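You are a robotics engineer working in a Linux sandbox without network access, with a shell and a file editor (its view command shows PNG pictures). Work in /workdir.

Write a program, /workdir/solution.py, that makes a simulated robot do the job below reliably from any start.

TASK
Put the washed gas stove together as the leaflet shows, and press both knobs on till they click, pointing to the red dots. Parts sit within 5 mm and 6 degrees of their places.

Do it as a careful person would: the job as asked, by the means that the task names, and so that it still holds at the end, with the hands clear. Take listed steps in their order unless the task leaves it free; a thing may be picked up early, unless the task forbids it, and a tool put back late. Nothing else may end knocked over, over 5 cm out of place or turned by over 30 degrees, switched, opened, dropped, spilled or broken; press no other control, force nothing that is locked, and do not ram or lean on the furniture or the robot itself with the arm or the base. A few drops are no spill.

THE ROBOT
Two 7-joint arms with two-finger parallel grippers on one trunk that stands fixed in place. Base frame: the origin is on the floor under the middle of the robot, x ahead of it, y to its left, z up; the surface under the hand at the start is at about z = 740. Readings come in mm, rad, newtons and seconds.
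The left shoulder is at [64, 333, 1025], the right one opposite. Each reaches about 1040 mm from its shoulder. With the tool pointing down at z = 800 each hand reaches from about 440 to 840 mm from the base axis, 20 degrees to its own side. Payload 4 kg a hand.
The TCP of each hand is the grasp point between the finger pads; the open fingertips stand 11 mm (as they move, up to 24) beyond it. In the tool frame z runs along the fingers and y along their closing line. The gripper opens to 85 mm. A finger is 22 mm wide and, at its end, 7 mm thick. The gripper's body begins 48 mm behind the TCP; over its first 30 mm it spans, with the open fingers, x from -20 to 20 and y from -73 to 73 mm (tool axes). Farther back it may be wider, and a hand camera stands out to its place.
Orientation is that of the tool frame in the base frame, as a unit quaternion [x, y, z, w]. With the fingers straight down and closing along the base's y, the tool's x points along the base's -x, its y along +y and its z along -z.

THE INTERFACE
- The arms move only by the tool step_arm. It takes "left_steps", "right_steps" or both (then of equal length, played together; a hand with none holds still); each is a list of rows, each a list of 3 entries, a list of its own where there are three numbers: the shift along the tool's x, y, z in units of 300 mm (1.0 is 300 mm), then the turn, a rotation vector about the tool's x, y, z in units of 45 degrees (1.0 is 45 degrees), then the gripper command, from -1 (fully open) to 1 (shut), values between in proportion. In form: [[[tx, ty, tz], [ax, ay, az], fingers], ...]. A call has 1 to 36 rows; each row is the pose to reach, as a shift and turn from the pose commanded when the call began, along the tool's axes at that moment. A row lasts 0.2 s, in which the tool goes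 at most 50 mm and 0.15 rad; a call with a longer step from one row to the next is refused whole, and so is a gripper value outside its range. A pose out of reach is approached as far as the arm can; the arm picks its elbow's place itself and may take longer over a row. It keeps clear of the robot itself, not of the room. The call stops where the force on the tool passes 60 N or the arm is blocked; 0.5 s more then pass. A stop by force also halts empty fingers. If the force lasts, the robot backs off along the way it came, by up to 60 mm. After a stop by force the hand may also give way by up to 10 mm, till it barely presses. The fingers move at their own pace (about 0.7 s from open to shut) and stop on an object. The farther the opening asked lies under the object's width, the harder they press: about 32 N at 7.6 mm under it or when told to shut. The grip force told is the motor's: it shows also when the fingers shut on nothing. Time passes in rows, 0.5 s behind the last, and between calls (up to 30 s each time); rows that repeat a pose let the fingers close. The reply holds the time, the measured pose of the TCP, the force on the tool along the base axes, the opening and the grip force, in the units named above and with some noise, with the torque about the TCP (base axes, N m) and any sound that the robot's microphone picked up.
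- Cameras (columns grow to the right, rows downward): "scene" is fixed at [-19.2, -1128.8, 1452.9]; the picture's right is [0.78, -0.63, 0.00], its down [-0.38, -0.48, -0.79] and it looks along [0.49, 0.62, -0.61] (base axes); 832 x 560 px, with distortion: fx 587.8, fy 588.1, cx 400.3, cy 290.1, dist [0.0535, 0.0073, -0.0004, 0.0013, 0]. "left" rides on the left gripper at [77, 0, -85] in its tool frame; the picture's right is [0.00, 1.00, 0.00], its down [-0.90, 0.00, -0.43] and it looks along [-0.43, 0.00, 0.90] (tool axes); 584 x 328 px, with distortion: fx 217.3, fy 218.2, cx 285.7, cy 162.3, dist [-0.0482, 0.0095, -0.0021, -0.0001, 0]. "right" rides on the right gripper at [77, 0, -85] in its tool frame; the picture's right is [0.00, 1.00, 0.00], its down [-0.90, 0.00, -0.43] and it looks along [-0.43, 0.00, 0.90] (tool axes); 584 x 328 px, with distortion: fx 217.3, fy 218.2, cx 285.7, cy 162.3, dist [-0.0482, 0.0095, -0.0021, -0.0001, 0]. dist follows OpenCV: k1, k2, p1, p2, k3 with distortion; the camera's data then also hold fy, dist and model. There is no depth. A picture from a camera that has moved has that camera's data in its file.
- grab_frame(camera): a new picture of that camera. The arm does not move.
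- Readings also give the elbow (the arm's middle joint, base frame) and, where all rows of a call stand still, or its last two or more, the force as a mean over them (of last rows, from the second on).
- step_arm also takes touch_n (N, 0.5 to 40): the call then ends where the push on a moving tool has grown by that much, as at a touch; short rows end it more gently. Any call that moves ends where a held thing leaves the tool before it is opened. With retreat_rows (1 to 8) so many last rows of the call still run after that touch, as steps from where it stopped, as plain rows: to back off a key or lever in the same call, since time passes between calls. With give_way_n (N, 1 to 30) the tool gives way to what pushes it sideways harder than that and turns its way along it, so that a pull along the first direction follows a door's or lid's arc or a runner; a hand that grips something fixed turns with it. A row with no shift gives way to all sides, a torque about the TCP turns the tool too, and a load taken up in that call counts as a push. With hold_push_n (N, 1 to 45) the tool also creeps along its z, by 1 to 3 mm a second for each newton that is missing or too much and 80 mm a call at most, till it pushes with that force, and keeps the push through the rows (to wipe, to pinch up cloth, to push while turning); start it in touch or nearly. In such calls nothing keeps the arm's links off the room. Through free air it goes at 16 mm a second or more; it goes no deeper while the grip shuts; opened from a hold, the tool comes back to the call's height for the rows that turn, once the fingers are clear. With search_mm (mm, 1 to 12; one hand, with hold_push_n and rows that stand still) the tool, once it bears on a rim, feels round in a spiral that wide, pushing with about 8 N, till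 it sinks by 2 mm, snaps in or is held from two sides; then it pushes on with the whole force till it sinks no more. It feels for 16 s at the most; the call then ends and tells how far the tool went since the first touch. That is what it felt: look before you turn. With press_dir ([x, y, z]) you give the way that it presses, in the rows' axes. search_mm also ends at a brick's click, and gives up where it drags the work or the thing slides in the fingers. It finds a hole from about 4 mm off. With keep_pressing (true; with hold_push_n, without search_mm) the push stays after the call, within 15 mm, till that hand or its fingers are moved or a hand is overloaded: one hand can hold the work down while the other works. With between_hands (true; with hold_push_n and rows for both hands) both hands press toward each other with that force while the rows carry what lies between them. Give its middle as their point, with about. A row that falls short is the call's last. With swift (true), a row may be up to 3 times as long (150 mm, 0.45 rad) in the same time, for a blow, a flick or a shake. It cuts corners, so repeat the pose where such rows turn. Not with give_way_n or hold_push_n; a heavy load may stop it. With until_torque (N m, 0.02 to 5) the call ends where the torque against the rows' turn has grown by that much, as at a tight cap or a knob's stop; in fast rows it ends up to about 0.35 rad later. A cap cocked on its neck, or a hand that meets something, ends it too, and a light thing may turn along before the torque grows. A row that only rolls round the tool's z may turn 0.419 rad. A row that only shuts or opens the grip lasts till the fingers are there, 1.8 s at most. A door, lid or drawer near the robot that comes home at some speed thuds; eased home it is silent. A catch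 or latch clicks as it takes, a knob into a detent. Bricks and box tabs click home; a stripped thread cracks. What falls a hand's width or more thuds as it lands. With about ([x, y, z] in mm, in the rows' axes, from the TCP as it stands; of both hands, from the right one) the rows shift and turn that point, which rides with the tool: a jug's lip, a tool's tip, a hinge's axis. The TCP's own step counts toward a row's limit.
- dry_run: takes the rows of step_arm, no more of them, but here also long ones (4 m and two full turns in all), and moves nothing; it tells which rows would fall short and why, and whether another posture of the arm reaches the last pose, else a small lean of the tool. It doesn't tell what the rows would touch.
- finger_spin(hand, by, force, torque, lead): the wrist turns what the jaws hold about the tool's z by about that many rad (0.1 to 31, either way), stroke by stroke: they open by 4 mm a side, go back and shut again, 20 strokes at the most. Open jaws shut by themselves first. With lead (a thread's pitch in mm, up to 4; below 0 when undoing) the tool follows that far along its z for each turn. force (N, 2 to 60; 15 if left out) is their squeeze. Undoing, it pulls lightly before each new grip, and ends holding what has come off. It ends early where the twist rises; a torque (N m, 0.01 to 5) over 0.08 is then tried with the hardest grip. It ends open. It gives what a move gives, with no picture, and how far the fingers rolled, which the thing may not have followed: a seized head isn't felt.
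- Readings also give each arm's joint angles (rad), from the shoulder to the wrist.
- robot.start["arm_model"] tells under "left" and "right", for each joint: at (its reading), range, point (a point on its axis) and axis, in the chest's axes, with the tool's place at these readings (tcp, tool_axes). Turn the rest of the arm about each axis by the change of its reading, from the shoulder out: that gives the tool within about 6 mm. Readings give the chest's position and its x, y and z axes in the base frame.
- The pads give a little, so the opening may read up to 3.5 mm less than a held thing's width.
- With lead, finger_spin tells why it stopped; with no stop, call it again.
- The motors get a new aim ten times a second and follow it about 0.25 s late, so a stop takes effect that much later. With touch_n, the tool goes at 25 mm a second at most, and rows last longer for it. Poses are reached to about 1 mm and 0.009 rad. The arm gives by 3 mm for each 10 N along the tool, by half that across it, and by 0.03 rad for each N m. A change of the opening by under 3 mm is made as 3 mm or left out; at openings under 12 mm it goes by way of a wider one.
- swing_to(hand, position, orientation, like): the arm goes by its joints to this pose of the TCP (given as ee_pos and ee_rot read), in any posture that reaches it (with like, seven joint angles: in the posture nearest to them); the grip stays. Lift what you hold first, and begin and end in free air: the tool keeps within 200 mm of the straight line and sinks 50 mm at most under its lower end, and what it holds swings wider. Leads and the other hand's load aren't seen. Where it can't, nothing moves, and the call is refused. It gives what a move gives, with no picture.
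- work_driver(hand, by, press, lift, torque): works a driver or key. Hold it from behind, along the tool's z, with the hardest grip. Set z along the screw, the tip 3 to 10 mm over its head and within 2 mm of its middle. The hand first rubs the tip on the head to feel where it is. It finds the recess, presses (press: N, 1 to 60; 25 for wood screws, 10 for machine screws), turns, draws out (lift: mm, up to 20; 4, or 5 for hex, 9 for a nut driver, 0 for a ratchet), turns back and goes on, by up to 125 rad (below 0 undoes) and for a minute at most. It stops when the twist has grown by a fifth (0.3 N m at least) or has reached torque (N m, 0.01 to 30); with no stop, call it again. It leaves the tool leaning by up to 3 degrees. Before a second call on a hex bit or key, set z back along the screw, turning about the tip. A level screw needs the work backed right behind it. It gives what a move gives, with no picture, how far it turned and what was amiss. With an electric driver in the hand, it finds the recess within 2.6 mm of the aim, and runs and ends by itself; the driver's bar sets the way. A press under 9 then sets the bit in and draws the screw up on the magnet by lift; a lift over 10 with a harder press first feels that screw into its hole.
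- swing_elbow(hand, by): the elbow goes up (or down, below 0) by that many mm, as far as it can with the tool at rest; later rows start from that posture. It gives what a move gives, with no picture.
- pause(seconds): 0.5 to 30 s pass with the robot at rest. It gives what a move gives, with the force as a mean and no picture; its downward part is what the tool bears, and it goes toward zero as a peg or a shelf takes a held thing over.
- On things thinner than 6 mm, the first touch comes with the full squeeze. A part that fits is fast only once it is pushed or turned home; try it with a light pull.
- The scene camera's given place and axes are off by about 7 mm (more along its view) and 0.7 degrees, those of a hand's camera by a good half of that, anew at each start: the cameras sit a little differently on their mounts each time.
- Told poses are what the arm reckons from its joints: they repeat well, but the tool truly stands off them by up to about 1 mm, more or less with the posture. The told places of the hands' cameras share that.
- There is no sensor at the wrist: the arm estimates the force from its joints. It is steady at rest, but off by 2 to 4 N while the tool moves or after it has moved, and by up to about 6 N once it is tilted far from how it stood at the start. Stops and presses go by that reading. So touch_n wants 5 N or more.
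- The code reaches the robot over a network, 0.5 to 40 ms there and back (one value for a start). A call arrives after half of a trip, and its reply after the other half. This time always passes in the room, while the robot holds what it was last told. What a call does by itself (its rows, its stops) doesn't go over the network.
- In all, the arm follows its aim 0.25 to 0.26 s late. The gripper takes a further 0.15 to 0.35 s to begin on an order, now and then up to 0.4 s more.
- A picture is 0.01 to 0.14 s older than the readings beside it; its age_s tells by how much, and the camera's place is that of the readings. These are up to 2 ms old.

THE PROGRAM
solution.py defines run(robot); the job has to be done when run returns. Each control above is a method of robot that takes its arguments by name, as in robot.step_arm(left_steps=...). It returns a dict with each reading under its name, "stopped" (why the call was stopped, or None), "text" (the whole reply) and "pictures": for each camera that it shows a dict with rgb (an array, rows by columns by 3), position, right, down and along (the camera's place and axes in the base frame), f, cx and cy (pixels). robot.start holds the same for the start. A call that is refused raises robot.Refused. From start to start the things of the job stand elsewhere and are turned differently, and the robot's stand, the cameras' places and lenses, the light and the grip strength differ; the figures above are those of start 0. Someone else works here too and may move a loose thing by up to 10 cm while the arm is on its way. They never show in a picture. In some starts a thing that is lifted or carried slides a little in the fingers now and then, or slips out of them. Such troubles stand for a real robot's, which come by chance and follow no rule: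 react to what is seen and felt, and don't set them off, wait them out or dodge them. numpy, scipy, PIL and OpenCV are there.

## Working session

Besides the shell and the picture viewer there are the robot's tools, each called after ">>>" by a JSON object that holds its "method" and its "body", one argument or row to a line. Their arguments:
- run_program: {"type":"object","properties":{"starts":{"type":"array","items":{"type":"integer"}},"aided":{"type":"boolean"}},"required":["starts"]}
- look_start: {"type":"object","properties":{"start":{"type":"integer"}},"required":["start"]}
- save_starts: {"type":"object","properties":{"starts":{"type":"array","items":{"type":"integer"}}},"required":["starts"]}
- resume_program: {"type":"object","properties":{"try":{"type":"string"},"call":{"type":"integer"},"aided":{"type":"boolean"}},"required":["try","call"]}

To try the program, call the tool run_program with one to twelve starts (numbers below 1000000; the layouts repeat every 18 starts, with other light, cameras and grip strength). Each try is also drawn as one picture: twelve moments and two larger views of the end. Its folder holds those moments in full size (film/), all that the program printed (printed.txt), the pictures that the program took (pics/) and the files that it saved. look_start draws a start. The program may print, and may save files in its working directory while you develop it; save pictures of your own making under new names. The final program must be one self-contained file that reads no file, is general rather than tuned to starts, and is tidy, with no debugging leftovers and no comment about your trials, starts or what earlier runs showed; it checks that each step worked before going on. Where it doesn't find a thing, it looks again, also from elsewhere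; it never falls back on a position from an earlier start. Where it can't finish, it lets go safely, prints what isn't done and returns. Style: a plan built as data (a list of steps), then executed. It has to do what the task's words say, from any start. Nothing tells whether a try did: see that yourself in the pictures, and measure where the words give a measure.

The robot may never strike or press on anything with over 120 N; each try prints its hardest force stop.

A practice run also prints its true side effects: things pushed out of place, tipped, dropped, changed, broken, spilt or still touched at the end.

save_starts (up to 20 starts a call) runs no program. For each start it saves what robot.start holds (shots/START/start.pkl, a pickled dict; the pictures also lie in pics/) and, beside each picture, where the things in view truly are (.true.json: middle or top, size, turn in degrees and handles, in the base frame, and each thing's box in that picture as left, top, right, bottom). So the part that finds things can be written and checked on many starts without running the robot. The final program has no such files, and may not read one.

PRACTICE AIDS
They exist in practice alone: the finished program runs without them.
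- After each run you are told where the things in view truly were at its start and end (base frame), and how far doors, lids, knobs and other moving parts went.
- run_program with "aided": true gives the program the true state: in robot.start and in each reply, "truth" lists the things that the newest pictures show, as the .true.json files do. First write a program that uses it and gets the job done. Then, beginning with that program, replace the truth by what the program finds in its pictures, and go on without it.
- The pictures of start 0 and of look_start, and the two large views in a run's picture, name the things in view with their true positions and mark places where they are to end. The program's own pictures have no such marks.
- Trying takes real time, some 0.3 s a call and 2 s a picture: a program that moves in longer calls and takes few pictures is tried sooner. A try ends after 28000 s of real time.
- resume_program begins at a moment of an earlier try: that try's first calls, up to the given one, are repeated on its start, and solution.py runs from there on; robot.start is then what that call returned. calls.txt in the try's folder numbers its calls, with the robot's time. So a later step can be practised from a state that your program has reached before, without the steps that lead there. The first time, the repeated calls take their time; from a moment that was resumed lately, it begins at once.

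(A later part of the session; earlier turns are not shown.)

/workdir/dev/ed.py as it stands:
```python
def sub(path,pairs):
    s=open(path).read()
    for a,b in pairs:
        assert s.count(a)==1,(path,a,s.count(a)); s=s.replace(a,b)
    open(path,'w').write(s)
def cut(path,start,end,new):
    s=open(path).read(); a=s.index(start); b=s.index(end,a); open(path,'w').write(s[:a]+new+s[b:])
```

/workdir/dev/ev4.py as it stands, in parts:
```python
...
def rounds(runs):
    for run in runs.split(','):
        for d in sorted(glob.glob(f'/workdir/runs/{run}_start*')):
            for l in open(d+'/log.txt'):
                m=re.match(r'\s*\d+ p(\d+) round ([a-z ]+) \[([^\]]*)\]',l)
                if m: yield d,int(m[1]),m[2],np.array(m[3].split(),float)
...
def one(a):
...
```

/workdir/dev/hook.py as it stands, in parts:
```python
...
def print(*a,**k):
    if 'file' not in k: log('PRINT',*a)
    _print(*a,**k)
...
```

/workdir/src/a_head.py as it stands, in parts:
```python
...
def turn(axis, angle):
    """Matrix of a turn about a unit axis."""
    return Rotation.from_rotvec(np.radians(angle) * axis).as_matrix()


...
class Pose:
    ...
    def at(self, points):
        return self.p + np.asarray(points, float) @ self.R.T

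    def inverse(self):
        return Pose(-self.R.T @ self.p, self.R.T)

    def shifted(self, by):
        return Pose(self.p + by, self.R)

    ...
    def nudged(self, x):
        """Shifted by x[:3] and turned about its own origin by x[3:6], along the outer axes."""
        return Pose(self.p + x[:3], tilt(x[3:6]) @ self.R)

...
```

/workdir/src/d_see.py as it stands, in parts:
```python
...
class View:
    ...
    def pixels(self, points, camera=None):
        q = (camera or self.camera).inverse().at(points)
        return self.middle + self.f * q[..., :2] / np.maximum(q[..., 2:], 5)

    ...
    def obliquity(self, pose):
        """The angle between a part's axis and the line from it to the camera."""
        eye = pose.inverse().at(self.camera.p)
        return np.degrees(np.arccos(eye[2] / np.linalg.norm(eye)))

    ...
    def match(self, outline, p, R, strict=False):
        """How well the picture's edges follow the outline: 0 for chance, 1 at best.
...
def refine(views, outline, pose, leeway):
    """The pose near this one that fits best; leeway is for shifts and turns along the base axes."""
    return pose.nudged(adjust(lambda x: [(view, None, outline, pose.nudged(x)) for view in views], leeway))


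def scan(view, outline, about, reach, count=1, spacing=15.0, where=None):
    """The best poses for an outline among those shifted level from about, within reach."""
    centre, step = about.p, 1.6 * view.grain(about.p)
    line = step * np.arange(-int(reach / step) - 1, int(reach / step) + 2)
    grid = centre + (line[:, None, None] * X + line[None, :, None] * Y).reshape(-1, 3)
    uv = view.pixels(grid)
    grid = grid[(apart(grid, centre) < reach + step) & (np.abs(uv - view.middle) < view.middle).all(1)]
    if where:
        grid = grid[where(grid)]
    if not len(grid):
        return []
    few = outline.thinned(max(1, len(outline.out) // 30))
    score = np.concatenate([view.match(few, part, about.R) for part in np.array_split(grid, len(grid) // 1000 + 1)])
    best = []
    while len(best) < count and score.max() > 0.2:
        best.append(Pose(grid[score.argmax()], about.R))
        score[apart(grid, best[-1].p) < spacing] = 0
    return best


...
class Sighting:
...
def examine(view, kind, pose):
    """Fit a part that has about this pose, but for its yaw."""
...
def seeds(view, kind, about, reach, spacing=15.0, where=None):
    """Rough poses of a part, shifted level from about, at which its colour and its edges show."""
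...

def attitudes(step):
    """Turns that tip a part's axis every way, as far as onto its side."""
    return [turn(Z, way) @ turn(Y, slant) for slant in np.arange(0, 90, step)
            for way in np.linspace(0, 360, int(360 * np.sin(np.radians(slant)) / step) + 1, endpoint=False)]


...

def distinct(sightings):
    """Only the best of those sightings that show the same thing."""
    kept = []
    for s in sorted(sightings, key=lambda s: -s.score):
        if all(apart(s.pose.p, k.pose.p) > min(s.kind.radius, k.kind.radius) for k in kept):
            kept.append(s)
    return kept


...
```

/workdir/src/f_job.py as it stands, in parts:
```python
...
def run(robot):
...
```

```bash
cd /workdir && python - <<'E'
exec(open('dev/ed.py').read())
cut('src/d_see.py','def attitudes(','def distinct(','''def tip_step(kind):
    """A change of slant that the match of a part's outline just forgives."""
    return min(14.0, 560 / kind.radius)


def attitudes(step):
    """Turns that tip a part's axis every way, by up to six steps."""
    return [turn(Z, way) @ turn(Y, slant) for slant in step * np.arange(7)
            for way in np.linspace(0, 360, int(360 * np.sin(np.radians(slant)) / step) + 1, endpoint=False)]


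def find_askew(views, kind, spots, reach):
    """Sightings of a part that leans or lies on its side about these spots, each borne out by a second view."""
    abouts = [Pose(spot + kind.radius * np.hypot(*R[:2, 2]) * Z, R)
              for spot in spots for R in attitudes(tip_step(kind))]
    found = []
    for view in views:
        poses = [pose for about in abouts if view.obliquity(about) < 55 for pose in seeds(view, kind, about, reach)]
        tried = []
        for pose in sorted(poses, key=lambda pose: -view.match(kind.body, pose.p, pose.R)):
            pixel = view.pixels(pose.at(kind.face).mean(0))
            if len(tried) < 8 and all(np.linalg.norm(pixel - other) > 10 for other in tried):
                tried.append(pixel)
                found += triangulate(views, kind, view, pose)
    return found


def triangulate(views, kind, first, pose):
    """Tip a rough pose and shift it along the line of sight till the views agree; returns one sighting or none."""
    pivot = Pose(kind.face.mean(0))
    line = np.linspace(-0.2, 0.2, 60)[:, None] * (pose.at(pivot.p) - first.camera.p)
    swings = [pivot.nudged([0, 0, 0, a, b, 0]) @ pivot.inverse()
              for a, b in product(np.linspace(-1.3, 1.3, 7) * tip_step(kind), repeat=2)]
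    views = [view for view in views if view.obliquity(pose) < 75]
    if len(views) < 2:
        return []
    for outline in (kind.body, kind.outline):
        pose = examine(first, kind, pose).pose
        tipped = [pose @ swing for swing in swings]
        scores = np.array([sum(view.match(outline, q.p + line, q.R) for view in views) for q in tipped])
        way, depth = np.unravel_index(scores.argmax(), scores.shape)
        pose = refine(views, outline, tipped[way].shifted(line[depth]), (3, 3, 3, 5, 5, 5))
        second, best = sorted((Sighting(kind, pose, view) for view in views), key=lambda s: s.score)[-2:]
        if second.score < 0.25:
            return []
    best.score = (best.score + second.score) / 2
    return [best] if best.score > 0.58 and second.score > 0.45 else []


''')
sub('src/d_see.py',[('''def scan(view, outline, about, reach, count=1, spacing=15.0, where=None):''','''def scan(view, outline, about, reach, count=1, spacing=15.0, where=None):''')])
E
python - <<'E'
import cProfile,pstats
exec(open('/workdir/dev/ev4.py').read().split("if __name__")[0])
a=[a for a in rounds('022') if a[0].endswith('start2') and a[1]==116][0]
cProfile.run('r=one(a)','/tmp/prof'); print(r[0]); pstats.Stats('/tmp/prof').sort_stats('cumtime').print_stats(14)
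E
```

```text
022_2:116 small head tilt 51 off 31 138s 
Fri Dec 25 17:46:27 2026    /tmp/prof

         785014 function calls in 139.411 seconds

   Ordered by: cumulative time
   List reduced from 224 to 14 due to restriction <14>

   ncalls  tottime  percall  cumtime  percall filename:lineno(function)
        1    0.000    0.000  139.475  139.475 {built-in method builtins.exec}
        1    0.001    0.001  139.475  139.475 <string>:1(<module>)
        1    0.001    0.001  139.474  139.474 <string>:20(one)
        1    0.017    0.017  138.196  138.196 /workdir/src/d_see.py:262(find_askew)
    12845   16.290    0.001  111.467    0.009 /workdir/src/d_see.py:118(match)
      191    0.005    0.000   95.013    0.497 /workdir/src/d_see.py:236(seeds)
      191    1.381    0.007   95.007    0.497 /workdir/src/d_see.py:193(scan)
    19721   79.283    0.004   83.772    0.004 /workdir/src/d_see.py:102(trace)
       32    0.052    0.002   42.867    1.340 /workdir/src/d_see.py:278(triangulate)
     2107    0.081    0.000   30.631    0.015 {built-in method builtins.sum}
     9359    0.178    0.000   30.550    0.003 /workdir/src/d_see.py:290(<genexpr>)
      191    1.924    0.010   11.525    0.060 /workdir/src/d_see.py:238(likely)
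    14182    7.055    0.000   10.959    0.001 /workdir/src/d_see.py:84(cells)
       86    0.003    0.000   10.017    0.116 /workdir/src/d_see.py:188(refine)
```

```bash
cd /workdir && wc -l src/*.py && cat src/a_head.py && cat src/e_arm.py
```

```text
   81 src/a_head.py
   53 src/b_shapes.py
   98 src/c_parts.py
  347 src/d_see.py
  130 src/e_arm.py
  539 src/f_job.py
 1248 total
"""Put the washed gas stove together as its leaflet shows.

The right arm does all the work and its hand camera does all the seeing. Lengths are in
mm and angles in degrees. A pose of a part is that of the middle of its underside.
"""
from dataclasses import dataclass, field
from functools import reduce
from itertools import product
from operator import add

import cv2
import numpy as np
from scipy.optimize import least_squares
from scipy.spatial.transform import Rotation

X, Y, Z = np.eye(3)


# ----------------------------------------------------------------------------- geometry

def turn(axis, angle):
    """Matrix of a turn about a unit axis."""
    return Rotation.from_rotvec(np.radians(angle) * axis).as_matrix()


def tilt(vector):
    """Matrix of a rotation vector in degrees."""
    return Rotation.from_rotvec(np.radians(vector)).as_matrix()


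def heading(angle):
    a = np.radians(angle)
    return np.stack([np.cos(a), np.sin(a), np.zeros_like(a)], -1)


def wrap(angle, period=360.0):
    return (angle + period / 2) % period - period / 2


def apart(a, b):
    """Horizontal distance."""
    return np.linalg.norm((np.asarray(a) - b)[..., :2], axis=-1)


@dataclass(frozen=True)
class Pose:
    p: np.ndarray
    R: np.ndarray = field(default_factory=lambda: np.eye(3))

    def __matmul__(self, other):
        return Pose(self.at(other.p), self.R @ other.R)

    def at(self, points):
        return self.p + np.asarray(points, float) @ self.R.T

    def inverse(self):
        return Pose(-self.R.T @ self.p, self.R.T)

    def shifted(self, by):
        return Pose(self.p + by, self.R)

    def spun(self, angle):
        """Turned about its own z."""
        return Pose(self.p, self.R @ turn(Z, angle))

    def nudged(self, x):
        """Shifted by x[:3] and turned about its own origin by x[3:6], along the outer axes."""
        return Pose(self.p + x[:3], tilt(x[3:6]) @ self.R)

    @property
    def yaw(self):
        return np.degrees(np.arctan2(self.R[1, 0] - self.R[0, 1], self.R[0, 0] + self.R[1, 1]))

    @property
    def slant(self):
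        return np.degrees(np.arccos(np.clip(self.R[2, 2], -1, 1)))


def level_pose(p, yaw=0.0):
    return Pose(np.asarray(p, float), turn(Z, yaw))


# ----------------------------------------------------------------------------- the arm

class Mishap(Exception):
    """A step did not go as meant; it may be tried again."""


DOWN = np.diag([-1.0, 1.0, -1.0])
SHOULDER = np.array([62.0, -331, 1025])
WRIST_LENGTH = 310.0
WRIST_REACH = 712.0
YAW_RANGE = (-35.0, 275.0)
GIVE = 0.3      # mm by which the arm yields to a newton along the tool


def hand_pose(p, yaw, lean=0.0):
    """Fingers down, the camera looking along yaw; a lean tips the fingers away from the camera."""
    return Pose(np.asarray(p, float), turn(Z, yaw) @ turn(Y, -lean) @ DOWN)


def hand_yaw(pose):
    middle = np.mean(YAW_RANGE)
    return middle + wrap(Pose(pose.p, pose.R @ DOWN).yaw - middle)


def viewpoint(target, distance, yaw=0.0, lean=0.0, angle=10.0):
    """Hand pose from which the camera sees the target at this angle off the tool's axis."""
    R = hand_pose(target, yaw, lean).R
    return Pose(target - R @ (CAMERA_AT + distance * (turn(Y, -angle) @ Z)), R)


def within_reach(pose):
    """The pose, drawn level toward the shoulder if the arm cannot stretch so far."""
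    arm = pose.at(-WRIST_LENGTH * Z) - SHOULDER
    level = arm * [1, 1, 0]
    room = np.sqrt(max(WRIST_REACH ** 2 - arm[2] ** 2, 1.0))
    return pose.shifted(-level * max(0.0, 1 - room / np.linalg.norm(level)))


def interpolate(start, goals, pace, spin):
    """Poses through the goals, at most pace and spin apart, never across the wrist's stop."""
    def numbers(pose):
        yaw = hand_yaw(pose)
        return np.r_[pose.p, yaw, Rotation.from_matrix(turn(Z, -yaw) @ pose.R @ DOWN).as_rotvec(degrees=True)]

    poses, a = [], numbers(start)
    for b in map(numbers, goals):
        count = int(max(np.linalg.norm(b[:3] - a[:3]) / pace, np.linalg.norm(b[3:] - a[3:]) / spin)) + 1
        poses += [Pose(c[:3], turn(Z, c[3]) @ tilt(c[4:]) @ DOWN) for c in np.linspace(a, b, count + 1)[1:]]
        a = b
    return poses


class Arm:
    """One arm of the robot and its hand camera."""

    def __init__(self, robot, side):
        self.robot, self.side, self.reply = robot, side, robot.start
        self.opening = self.gap
        self.mount = Pose(np.zeros(3))
        self.clicks = 0

    @property
    def pose(self):
        return Pose(np.array(self.reply[self.side + "_ee_pos"], float),
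                    Rotation.from_quat(self.reply[self.side + "_ee_rot"]).as_matrix())

    @property
    def gap(self):
        return self.reply[self.side + "_finger_gap"]

    def _steps(self, poses):
        back, fingers = self.pose.inverse(), float(np.clip(1 - 2 * self.opening / 85, -1, 1))
        rows = [[(step.p / 300).tolist(), (Rotation.from_matrix(step.R).as_rotvec(degrees=True) / 45).tolist(),
                 fingers] for step in (back @ pose for pose in poses)]
        return {self.side + "_steps": rows}

    def play(self, poses, **options):
        """Run the poses as rows; returns why the arm stopped early, or None."""
        for k in range(0, len(poses), 22):
            self.reply = self.robot.step_arm(**self._steps(poses[k:k + 22]), **options)
            self.clicks += any(word in str(self.reply.get("heard")) for word in ("snap", "click"))
            if self.reply["stopped"]:
                break
        return self.reply["stopped"]

    def can_reach(self, goals):
        poses = interpolate(self.pose, goals, 120, 40)
        return "fall short" not in self.robot.dry_run(**self._steps(poses))["text"]

    def move(self, goals, pace=45.0):
        """Go through free air, and come to rest at the last goal."""
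        poses, last = [], self.pose
        for goal in goals:
            poses += interpolate(last, [goal], pace, 7.5) + [goal]
            last = goal
        for rows in (poses, [last]):
            stopped = self.play(rows + [last] * 2)
            if stopped:
                raise Mishap(f"the arm was stopped: {stopped}")
            if np.linalg.norm(self.pose.p - last.p) < 3:
                return
        if np.linalg.norm(self.pose.p - last.p) > 8:
            raise Mishap("the arm fell short of its goal")

    def settle(self, goal, pace=15.0):
        """Go to a pose nearby and take out what the joints leave over."""
        for _ in range(3):
            self.move([goal], pace)
            if np.linalg.norm(self.pose.p - goal.p) < 0.45:
                break

    def feel(self, goal, force, pace=4.0):
        """Go slowly toward a pose; returns whether something stopped the hand."""
        return bool(self.play(interpolate(self.pose, [goal], pace, 3) + [goal], touch_n=force))

    def push(self, force, rows, **options):
        """Press along the tool for some rows, then take the push off again."""
        self.play([self.pose] * rows, hold_push_n=force, **options)
        trace("press", locals())
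        self.play([self.pose @ Pose(-GIVE * np.clip(self.reply[self.side + "_force"][2], 0, force) * Z)] * 3)

    def fingers(self, opening):
        self.opening = opening
        self.play([self.pose] * 5)

    def look(self):
        picture = self.robot.grab_frame(camera=self.side)["pictures"][self.side]
        return View(picture, self.pose, self.gap, self.mount)
```

```bash
cd /workdir && cat src/f_job.py
```

```text
# ----------------------------------------------------------------------------- the job

LEVEL = 4.0     # a part that slants less than this counts as upright


class Load:
    """A part in the fingers. A slide is a shift (ahead, left, up) and a turn about the pads."""

    def __init__(self, kind, grip, pose, view):
        """The view shows the part in the shut fingers while it still stands at about this pose."""
        self.kind, self.grip = kind, grip
        pads = Pose(view.tool.at((tip_length(grip.width) - 4) * Z), pose.R).spun(hand_yaw(pose.inverse() @ view.tool))
        self.pads, self.held = view.tool.inverse() @ pads, pads.inverse() @ pose
        self.slide = self.at_rest = np.zeros(6)
        shift = self.measure(view, (6, 0.01, 0.01, 0.01, 0.01, 0.01))[0]
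        self.held = self.held.shifted((shift if abs(shift) > 2 else shift / 2) * X)
        self.at_rest = self.measure(view, grip.play)

    def after(self, slide):
        return self.pads @ Pose(np.zeros(3)).nudged(slide) @ self.held

    @property
    def pose(self):
        """In the tool's frame."""
        return self.after(self.slide)

    def measure(self, view, play):
        """The slide that fits the picture best, of those that the play makes likely."""
        def choices(k, step):
            return step * np.arange(-int(3 * play[k] / step), int(3 * play[k] / step) + 1)

        shifts = np.array([(x, 0, z) for x in choices(0, 0.8) for z in choices(2, 0.8)])
        guesses = []
        for swing in [(a, b, 0) for a in choices(3, 2.0) for b in choices(4, 2.0)]:
            pose = view.tool @ self.after(np.r_[0, 0, 0, swing])
            slides = np.column_stack([shifts, np.tile(swing, (len(shifts), 1))])
            scores = (view.match(self.kind.outline, pose.p + shifts @ (view.tool @ self.pads).R.T, pose.R)
                      - 0.05 * np.linalg.norm(slides / play, axis=1))
            guesses.append((scores.max(), slides[scores.argmax()]))
        fits = [adjust(lambda x: [(view, None, self.kind.outline, view.tool @ self.after(x))], play, start)
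                for start in (self.slide + self.at_rest, max(guesses, key=lambda guess: guess[0])[1])]
        return max(fits, key=lambda x: self.score(view, x) - 0.03 * np.linalg.norm(x / play))

    def score(self, view, slide):
        return Sighting(self.kind, view.tool @ self.after(slide), view).score

    def follow(self, view):
        """Take note if the part has slid; returns whether it shows in the fingers."""
        slide = self.measure(view, self.grip.play)
        score = self.score(view, slide)
        if score > self.score(view, self.slide + self.at_rest) + 0.1:
            self.slide = slide - self.at_rest
        return score > 0.55 * self.kind.sure


def grasp_pose(part, grip, yaw, lean, side):
    """The tool's pose for one way of taking a part."""
    sine = np.sin(np.radians(lean))
    tips = (heading(yaw) * (grip.ahead + 12 * sine) + heading(yaw + 90) * side * grip.beside
            + (grip.tips + 11 * abs(sine)) * Z)
    return part @ hand_pose(tips, yaw, lean) @ Pose(-tip_length(grip.width) * Z)


def backed_off(tool, by=65.0):
    return tool @ Pose(-by * Z)


def ahead_of(tool):
    """The level direction in which the camera looks."""
    return heading(hand_yaw(tool))


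class Job:
    def __init__(self, robot):
        self.arm, self.idle_arm = Arm(robot, "right"), Arm(robot, "left")
        self.stove = None
        self.loose = []         # sightings of the parts that still lie about
        self.fitted = {}        # (kind, side): pose
        self.vacated = []       # roomy places that a part was taken from
        self.load = None
        self.left_at = None     # where a part left the fingers without being checked
        self.setbacks = 0       # with the part that is being fitted

    # --- the room

    @property
    def tray_z(self):
        return self.stove.p[2] - STOVE_HEIGHT + TRAY_FLOOR

    def off_stove(self, points):
        """Level distance from the stove's body; below zero over it."""
        return (np.abs(self.stove.inverse().at(points)[..., :2] - STOVE_MIDDLE) - STOVE_HALF).max(-1)

    def off_leaflet(self, points):
        q = self.stove.inverse().at(points)
        return np.maximum(np.abs(q[..., 1]) - LEAFLET_HALF,
                          LEAFLET_FROM + (q[..., 2] + STOVE_HEIGHT) / LEAFLET_RISE - q[..., 0])

    def obstacles(self, but=None):
        """Posts (x, y, top, radius) of all that stands about."""
        things = ([(STOVE_BULK, self.stove)] + [(kind.bulk, pose) for (kind, _), pose in self.fitted.items()]
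                  + [(s.kind.bulk, s.pose) for s in self.loose if s is not but])
        return np.vstack([np.column_stack([pose.at(bulk[:, :3]), bulk[:, 3]]) for bulk, pose in things])

    def room(self, tool, opening, but=None):
        """The least distance of the hand from anything."""
        points, things = tool.at(hand_points(opening)), self.obstacles(but)
        things = things[apart(things[:, :3], tool.p) < 260]
        beside = apart(points[:, None], things[:, :3]) - things[:, 3]
        return min(np.maximum(beside, points[:, 2:] - things[:, 2]).min(initial=99),
                   np.maximum(self.off_stove(points), points[:, 2] - self.stove.p[2] + 8).min(),
                   self.off_leaflet(points).min(), points[:, 2].min() - self.tray_z + 10)

    # --- getting about

    def raised(self, tool):
        """The pose lifted until the hand and its load pass over everything on the stove."""
        points = hand_points(self.load.grip.width if self.load else 0.0)
        if self.load:
            points = np.vstack([points, self.load.pose.at(spots(0, self.load.kind.radius))])
        return within_reach(tool.shifted(max(0.0, self.obstacles()[:, 2].max() + 20 - tool.at(points)[:, 2].min()) * Z))

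    def route(self, goal):
        """Up, across in front of the leaflet, and down."""
        start, end = self.raised(self.arm.pose), self.raised(goal)
        way = [start] if np.linalg.norm(start.p - self.arm.pose.p) > 3 else []
        if apart(start.p, end.p) > 100:
            between = interpolate(start, [end], 20, 180)
            places = self.stove.inverse().at([pose.p for pose in between])
            near = np.flatnonzero((np.abs(places[:, 1]) < LEAFLET_HALF + 70) & (places[:, 0] > 55))
            for k in sorted({near[0], near[-1]}) if len(near) else []:
                way.append(between[k].shifted((55 - places[k, 0]) * self.stove.R[:, 0]))
        return way + [end] + ([goal] if np.linalg.norm(end.p - goal.p) > 0.1 else [])

    def travel(self, goal):
        self.arm.move(self.route(goal), 30 if self.load else 45)

    def first_feasible(self, options, opening, path, but=None):
        """Of (cost, tool pose) options the cheapest with room for the hand and within the arm's reach."""
        rated = []
        for cost, tool in sorted(options, key=lambda option: option[0]):
            if len(rated) >= 8 and cost > min(r[0] for r in rated):
                break
            yaw, stops = hand_yaw(tool), path(tool)
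            if YAW_RANGE[0] <= yaw <= YAW_RANGE[1] and all(apart(within_reach(q).p, q.p) < 0.01 for q in stops):
                room = self.room(tool, opening, but)
                if room > 2:
                    rated.append((cost + 0.5 * max(0, 10 - room), tool, stops))
        for _, tool, stops in sorted(rated, key=lambda r: r[0])[:8]:
            if self.arm.can_reach(self.route(stops[0]) + stops[1:]):
                return tool
        return None

    def effort(self, tool):
        """What speaks against a pose of the hand: a long turn, a yaw near the wrist's stops, a slant."""
        yaw = hand_yaw(tool)
        return (abs(yaw - hand_yaw(self.arm.pose)) / 120 + max(0, 10 - yaw, yaw - 190) / 40
                + Pose(tool.p, tool.R @ DOWN).slant / 6)

    # --- finding

    def park(self):
        self.idle_arm.move([hand_pose([330, 330, 1100], 0)])

    def learn_stove(self):
        """Find the stove, and use it to learn how the camera really sits on the hand."""
        self.arm.opening = 85
        for x, y in ((460, -390), (460, -150), (460, -630), (600, -390), (340, -390)):
            self.arm.move([within_reach(hand_pose([x, y, 1070], 0, -8))])
            views = [self.arm.look()]
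            rough = find_stove(views[0])
            if rough:
                break
        else:
            raise Mishap("the stove is not to be seen")
        for yaw, lean, angle in ((0, -25, 20), (0, 0, 12), (0, 20, 10), (90, -15, 24), (180, 0, 16), (180, 20, 12)):
            self.arm.move([rough @ viewpoint(-20 * X, 220, yaw, lean, angle)])
            views.append(self.arm.look())
        self.stove, self.arm.mount = calibrate(views, rough)

    def look_at(self, spot, distance, yaw, leans=(-10, 0, 10, 20)):
        """A view of a place, with the first of these leans at which the arm gets about there."""
        self.arm.opening = 85
        for lean in leans:
            goal = viewpoint(spot, distance, yaw, lean, 20)
            if apart(within_reach(goal).p, goal.p) < 25:
                break
        goal = self.raised(goal)
        while self.room(goal, 85) < 20:
            goal = within_reach(goal.shifted(-15 * self.stove.R[:, 0] + 5 * Z))
        self.travel(goal)
        return self.arm.look()

    def look_over(self, spot, distance, yaw=None):
        """Look down on a place and note the parts that stand upright on the counter there; returns those."""
        if yaw is None:
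            yaw = 45 if self.stove.inverse().at(spot)[1] > -LEAFLET_HALF else 20
        view = self.look_at(spot, distance, yaw)
        eye, about = view.camera.p, Pose(np.r_[spot[:2], self.tray_z])

        def in_view(grid):
            passing = grid + (eye - grid) * (self.stove.p[2] - self.tray_z) / (eye[2] - self.tray_z)
            return (self.off_stove(grid) > 0) & (self.off_stove(passing) > 0) & (self.off_leaflet(grid) > 0)

        wanted = {kind for kind, side in SEATS if (kind, side) not in self.fitted}
        seen = distinct([s for kind in wanted for s in candidates(view, kind, about, distance, where=in_view)
                         if s.score > kind.sure])
        self.loose = [s for s in self.loose if s.pose.slant > LEVEL or apart(s.pose.p, eye) > 200
                      or not view.sees(s.pose.at(s.kind.face)).all()]
        return self.note(seen)

    def look_round(self, spot, kind):
        """Look at a place from all sides for a part that may lean or lie on its side; returns what is found."""
        views = [self.look_at(spot, 240, yaw, (12, 0, -12)) for yaw in (240, 160, 80, 0)]
        levels = [z for z, near in ((self.tray_z, self.off_stove(spot) > -100),
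                                    (self.stove.p[2] + 8, self.off_stove(spot) < 100)) if near]
        found = distinct(find_askew(views, kind, [np.r_[spot[:2], z] for z in levels], 150))
        trace("round", locals())
        fitted = [pose.p for (other, _), pose in self.fitted.items() if other is kind]
        return self.note([s for s in found if all(apart(p, s.pose.p) > 15 for p in fitted)])

    def note(self, seen):
        """Let fresh sightings take the place of older ones of the same things."""
        def same(old, new):
            return apart(old.pose.p, new.pose.p) < (old.kind.radius if old.kind is new.kind else 15)

        self.loose = seen + [old for old in self.loose if not any(same(old, new) for new in seen)]
        return seen

    def beside_stove(self, side, x=20.0, y=420.0):
        return np.r_[self.stove.at([x, side * y, 0])[:2], self.tray_z]

    def survey(self):
        for side in (LEFT, RIGHT):
            self.look_over(self.beside_stove(side), 340, 90)

    def searches(self, kind, side, upset):
        """Ever wider searches for a part, each as the spot looked at and the sightings made."""
        seat = self.seat(kind, side).p
        known = sorted((s.pose.p for s in self.loose if s.kind is kind), key=lambda p: apart(p, seat))
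        for spot in known[:1] if self.left_at is None else [self.left_at]:
            if not upset:
                yield spot, self.look_over(spot, 250)
            yield spot, self.look_round(spot, kind)
        for x, y in ((20, 420), (20, 600), (20, 260)):
            for spot in (self.beside_stove(side, x, y), self.beside_stove(-side, x, y)):
                yield spot, self.look_over(spot, 340, 90)
        for way in (side, -side):
            for spot in (self.stove.at([-25, 115 * way, 0]), self.beside_stove(way, 0, 370)):
                yield spot, self.look_round(spot, kind)

    def locate(self, kind, side, upset=False):
        """A fresh sighting of a part; one that has been upset need not stand upright."""
        for spot, seen in self.searches(kind, side, upset):
            seen = [s for s in seen if s.kind is kind]
            if seen:
                part = min(seen, key=lambda s: apart(s.pose.p, spot))
                self.left_at = part.pose.p if upset else None
                return part
        raise Mishap(f"the {kind.name} is not to be seen")

    # --- picking

    def choose_grasp(self, part, grip):
        """The tool's pose for taking a part, or None. A strong lean gives the camera a poor view of it."""
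        ways = product(np.arange(0.0, 360, grip.step), np.arange(-grip.lean, grip.lean + 1, 8),
                       (1, -1) if grip.beside else (1,))
        tools = [(lean, grasp_pose(part.pose, grip, yaw, lean, side)) for yaw, lean, side in ways]
        return self.first_feasible([(self.effort(tool) + max(0, lean - 24) / 2, tool) for lean, tool in tools],
                                   grip.opening, lambda tool: [backed_off(tool), tool, tool.shifted(30 * Z)], but=part)

    def size_up(self, part):
        """The pose of a part, from its sighting and a second look from close by."""
        kind, view = part.kind, self.arm.look()
        near = candidates(view, kind, part.pose, 8, spacing=3)
        if not near or near[0].score < 0.85 * kind.sure or apart(near[0].pose.p, part.pose.p) > 6:
            raise Mishap(f"the {kind.name} is no longer where it was")
        pose = refine([part.view, view], kind.outline, near[0].pose, (3, 3, 3, 3, 3, 3))
        trace("size", locals())
        for z in (self.tray_z, COUNTER_Z, self.stove.p[2]):
            if abs(pose.p[2] - z) < 3.3 and kind.radius * np.radians(pose.slant) < 3.4:
                pose = refine([part.view, view], kind.outline, level_pose([*pose.p[:2], z], pose.yaw), (2, 2, 0, 0, 0, 2))
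                break
        spin = (part.pose.inverse() @ pose).yaw
        return pose.spun((wrap(spin, kind.period) if kind.period else 0) - spin)

    def pick(self, part, grip):
        kind, tool = part.kind, self.choose_grasp(part, grip)
        if tool is None:
            raise Mishap(f"there is no way to take the {kind.name}")
        self.arm.opening = grip.opening
        self.travel(backed_off(tool))
        pose = self.size_up(part)
        tool = pose @ part.pose.inverse() @ tool
        self.arm.move([backed_off(tool, 40)])
        if self.arm.feel(tool, 9) and np.linalg.norm(self.arm.pose.p - tool.p) > 3:
            self.arm.move([backed_off(tool)], 15)
            raise Mishap(f"the fingers met something beside the {kind.name}")
        self.arm.fingers(0)
        load = None
        if abs(self.arm.gap - grip.width) < 3:
            view = self.arm.look()
            load = Load(kind, grip, pose.shifted(((view.tool.p - tool.p) @ tool.R[:, 1]) * tool.R[:, 1]), view)
        if not load or not load.follow(view):
            self.arm.fingers(grip.opening)
            self.arm.move([backed_off(tool)], 15)
            raise Mishap(f"the fingers missed the {kind.name}")
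        self.load, self.left_at = load, None
        trace("load", locals())
        self.loose.remove(part)
        if kind is DRIP_TRAY and self.off_stove(pose.p) > 0:
            self.vacated.append(pose.p)
        self.arm.move([self.arm.pose.shifted(30 * Z)], 10)

    def holding(self):
        return self.load.grip.width - 3 < self.arm.gap

    def check_load(self):
        """Measure how the part sits in the fingers; returns the view."""
        kind, view = self.load.kind, self.arm.look()
        if not self.holding():
            raise Mishap(f"the {kind.name} slipped out of the fingers")
        shown = self.load.follow(view)
        trace("load", locals())
        if not shown:
            raise Mishap(f"the {kind.name} does not show in the fingers")
        return view

    # --- placing

    def seat(self, kind, side):
        at = (STEM_AT if kind is KNOB else SOCKET_AT)[side] + kind.seat * Z
        return self.stove @ level_pose(at, 45 if kind is SUPPORT else 0)

    def choose_placing(self, place, step, lift):
        """The pose near place, turned in such steps, at which the load is best put down; or None."""
        back = self.load.pose.inverse()
        tools = [place.spun(yaw) @ back for yaw in np.arange(0.0, 360, step)]
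        tool = self.first_feasible([(self.effort(t), t) for t in tools], self.load.grip.width + 14,
                                   lambda t: [t.shifted(lift * Z + self.load.kind.aside * ahead_of(t)), t])
        return tool and tool @ self.load.pose

    def aim(self, view, kind, side):
        """Where a part has to go, by what it goes on or round."""
        seat = self.seat(kind, side).p
        if kind is KNOB:
            outline, at = STEM, self.stove.at(STEM_AT[side])
        elif kind in (DRIP_TRAY, HEAD[side]):
            outline, at = SOCKET[side], self.stove.at(SOCKET_AT[side])
        else:
            below = DRIP_TRAY if kind is SUPPORT else HEAD[side]
            outline, at = below.shell or below.body, self.seat(below, side).p
        found = [refine([view], outline, pose, (2, 2, 0, 0, 0, 0)) for pose in scan(view, outline, Pose(at), 6)]
        score = view.match(outline, found[0].p, found[0].R, strict=True) if found else 0
        trace("aim", locals())
        if score < 0.3:
            raise Mishap(f"the seat of the {kind.name} is not where it was")
        return seat + (found[0].p - at) * (0.6 if kind is SUPPORT else 1)

    def place(self, side):
        kind = self.load.kind
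        caged = kind is CAP[side] and (SUPPORT, side) in self.fitted
        lift = (SUPPORT.height if caged else kind.entry) - kind.seat + 5
        goal = self.choose_placing(self.seat(kind, side), kind.period or 15, lift + 10)
        if goal is None:
            raise Mishap(f"there is no way to bring the {kind.name} to its seat")

        def tool(up, ahead=0.0):
            pose = goal @ self.load.pose.inverse()
            return pose.shifted(up * Z + ahead * ahead_of(pose))

        def down():
            return self.arm.pose.p[2] < tool(0).p[2] + 4

        self.travel(self.raised(tool(lift + 10, kind.aside)))
        self.check_load()
        self.arm.move([tool(lift + (10 if kind.aside else 2), kind.aside)], 15)
        goal = Pose(self.aim(self.check_load(), kind, side), goal.R)
        for _ in range(3):
            self.arm.settle(tool(lift))
            self.check_load()
            if apart(self.arm.pose.p, tool(lift).p) < 0.8:
                break
        clicks = self.arm.clicks
        self.arm.feel(tool(-3), 6, pace=3)
        trace("down", locals())
        if not down() and kind.aside and self.holding():
            self.arm.push(10, 5, search_mm=4)
            trace("search", locals())
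        if not down() or not self.holding():
            trouble = "did not go down on its seat"
        elif kind is KNOB and not self.press_home(clicks):
            trouble = "did not click"
        else:
            return self.let_go()
        self.arm.move([self.arm.pose.shifted((lift + 5) * Z)], 8)
        raise Mishap(f"the {kind.name} {trouble}")

    def press_home(self, clicks):
        """Press the load on firmly; returns whether it has clicked since the arm had counted so many clicks."""
        for force in (26, 36):
            self.arm.push(force, 10)
            if self.arm.clicks > clicks:
                return True
        return False

    def let_go(self):
        tool, self.left_at = self.arm.pose, self.arm.pose.at(self.load.pose.p)
        opening, self.load = self.load.grip.width + 14, None
        self.arm.fingers(opening)
        self.arm.move([tool.shifted(25 * Z)], 8)

    def set_down(self):
        """Put the load down on a free place that the arm reaches well, a knob turned so that it is easily taken."""
        kind, things = self.load.kind, self.obstacles()
        places = self.vacated + [self.beside_stove(side, x, y) for side in (LEFT, RIGHT)
                                 for x in (-60, 0) for y in (380, 450)]
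        places.sort(key=lambda p: apart(p, self.arm.pose.p) + 300 * all(p is not v for v in self.vacated))
        goals = (self.choose_placing(level_pose(p, 30), step, 25) for p in places
                 if (apart(things[:, :3], p) - things[:, 3]).min() > kind.radius + 20
                 for step in ((360, 15) if kind is KNOB and self.can_turn_to(level_pose(p, 30)) else (15,)))
        goal = next(filter(None, goals), None)
        if goal is None:
            raise Mishap(f"there is no room to put the {kind.name} down")
        self.travel((goal @ self.load.pose.inverse()).shifted(25 * Z))
        self.load.follow(self.arm.look())
        self.arm.feel((goal @ self.load.pose.inverse()).shifted(-8 * Z), 6, pace=3)
        self.let_go()

    def can_turn_to(self, place):
        return 0 < hand_yaw(place @ self.load.pose.inverse()) < 230

    def shows_seated(self, view, kind, side):
        seat, outline = self.seat(kind, side), kind.shell or kind.outline
        for pose in scan(view, outline, seat, 7):
            pose = refine([view], outline, pose, (2, 2, 0, 0, 0, 2))
            score = view.match(outline, pose.p, pose.R, strict=True)
            trace("seat", locals())
            return (score > 0.7 * kind.sure and apart(pose.p, seat.p) < 4
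                    and (not kind.period or abs(wrap(pose.yaw - seat.yaw)) < 4))
        return False

    def seated(self, kind, side):
        """Look whether a part sits where it should; in doubt from a second side."""
        yaw = hand_yaw(self.arm.pose)
        for yaw, distance in ((yaw, 190), (yaw + (50 if yaw < 90 else -50), 220)):
            self.travel(self.raised(viewpoint(self.seat(kind, side).p, distance, yaw, 0, 14)))
            if self.shows_seated(self.arm.look(), kind, side):
                return True
        return False

    def fit(self, kind, side):
        part = self.locate(kind, side, upset=self.left_at is not None or self.setbacks > 1)
        if part.pose.slant > LEVEL or (kind is KNOB and not self.choose_grasp(part, kind.grip)):
            self.fetch(part)
            part = self.locate(kind, side)
        self.pick(part, kind.grip)
        self.place(side)
        if not self.seated(kind, side):
            raise Mishap(f"the {kind.name} does not show on its seat")
        self.fitted[kind, side], self.left_at, self.setbacks = self.seat(kind, side), None, 0

    def fetch(self, part):
        """Stand a part upright within easy reach. Only an upright hand can take a knob by its bar."""
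        self.pick(part, KNOB_BY_BASE if part.kind is KNOB else part.kind.grip)
        self.set_down()

    def confirm(self, kind, side):
        """Look whether later work has left a part in its place, and fit it again if not."""
        if (kind, side) in self.fitted and not self.seated(kind, side):
            self.left_at = self.fitted.pop((kind, side)).p
        if (kind, side) not in self.fitted:
            self.fit(kind, side)

    def recover(self):
        """After a mishap: take stock of what the hand holds."""
        self.setbacks += 1
        if self.load and not self.holding():
            p = self.arm.pose.at(self.load.pose.p)
            self.left_at = np.r_[p[:2], self.stove.p[2] if self.off_stove(p) < 0 else self.tray_z]
            self.load = None
        if self.load:
            self.set_down()

    def withdraw(self):
        if self.load:
            self.set_down()
        if self.stove:
            self.travel(hand_pose(self.stove.at([-40, -150, 230]), 20))


# ----------------------------------------------------------------------------- the plan

SEATS = [(DRIP_TRAY, LEFT), (DRIP_TRAY, RIGHT), (LARGE_HEAD, LEFT), (SMALL_HEAD, RIGHT),
         (LARGE_CAP, LEFT), (SMALL_CAP, RIGHT), (SUPPORT, LEFT), (SUPPORT, RIGHT), (KNOB, LEFT), (KNOB, RIGHT)]
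ON_TOP = SEATS[4:]
SIDE_NAMES = {LEFT: "left", RIGHT: "right"}
TRIES = 6


@dataclass(frozen=True)
class Step:
    what: str
    action: object
    arguments: tuple = ()


def make_plan():
    return ([Step("take the left hand out of the way", Job.park),
             Step("find the stove", Job.learn_stove),
             Step("look over the washed parts", Job.survey)]
            + [Step(f"fit the {kind.name} on the {SIDE_NAMES[side]}", Job.fit, (kind, side))
               for kind, side in SEATS]
            + [Step(f"check the {kind.name} on the {SIDE_NAMES[side]}", Job.confirm, (kind, side))
               for kind, side in ON_TOP]
            + [Step("take the hand clear", Job.withdraw)])


def carry_out(job, step):
    for attempt in range(TRIES):
        try:
            if attempt:
                job.recover()
            step.action(job, *step.arguments)
            return True
        except (Mishap, job.arm.robot.Refused) as trouble:
            print(f"{step.what}: {trouble}")
    return False


def run(robot):
    job, plan = Job(robot), make_plan()
    for number, step in enumerate(plan):
        if not carry_out(job, step):
            carry_out(job, plan[-1])
            print("Not done:", "; ".join(left.what for left in plan[number:-1]))
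            return
    print("The stove is put together.")
```

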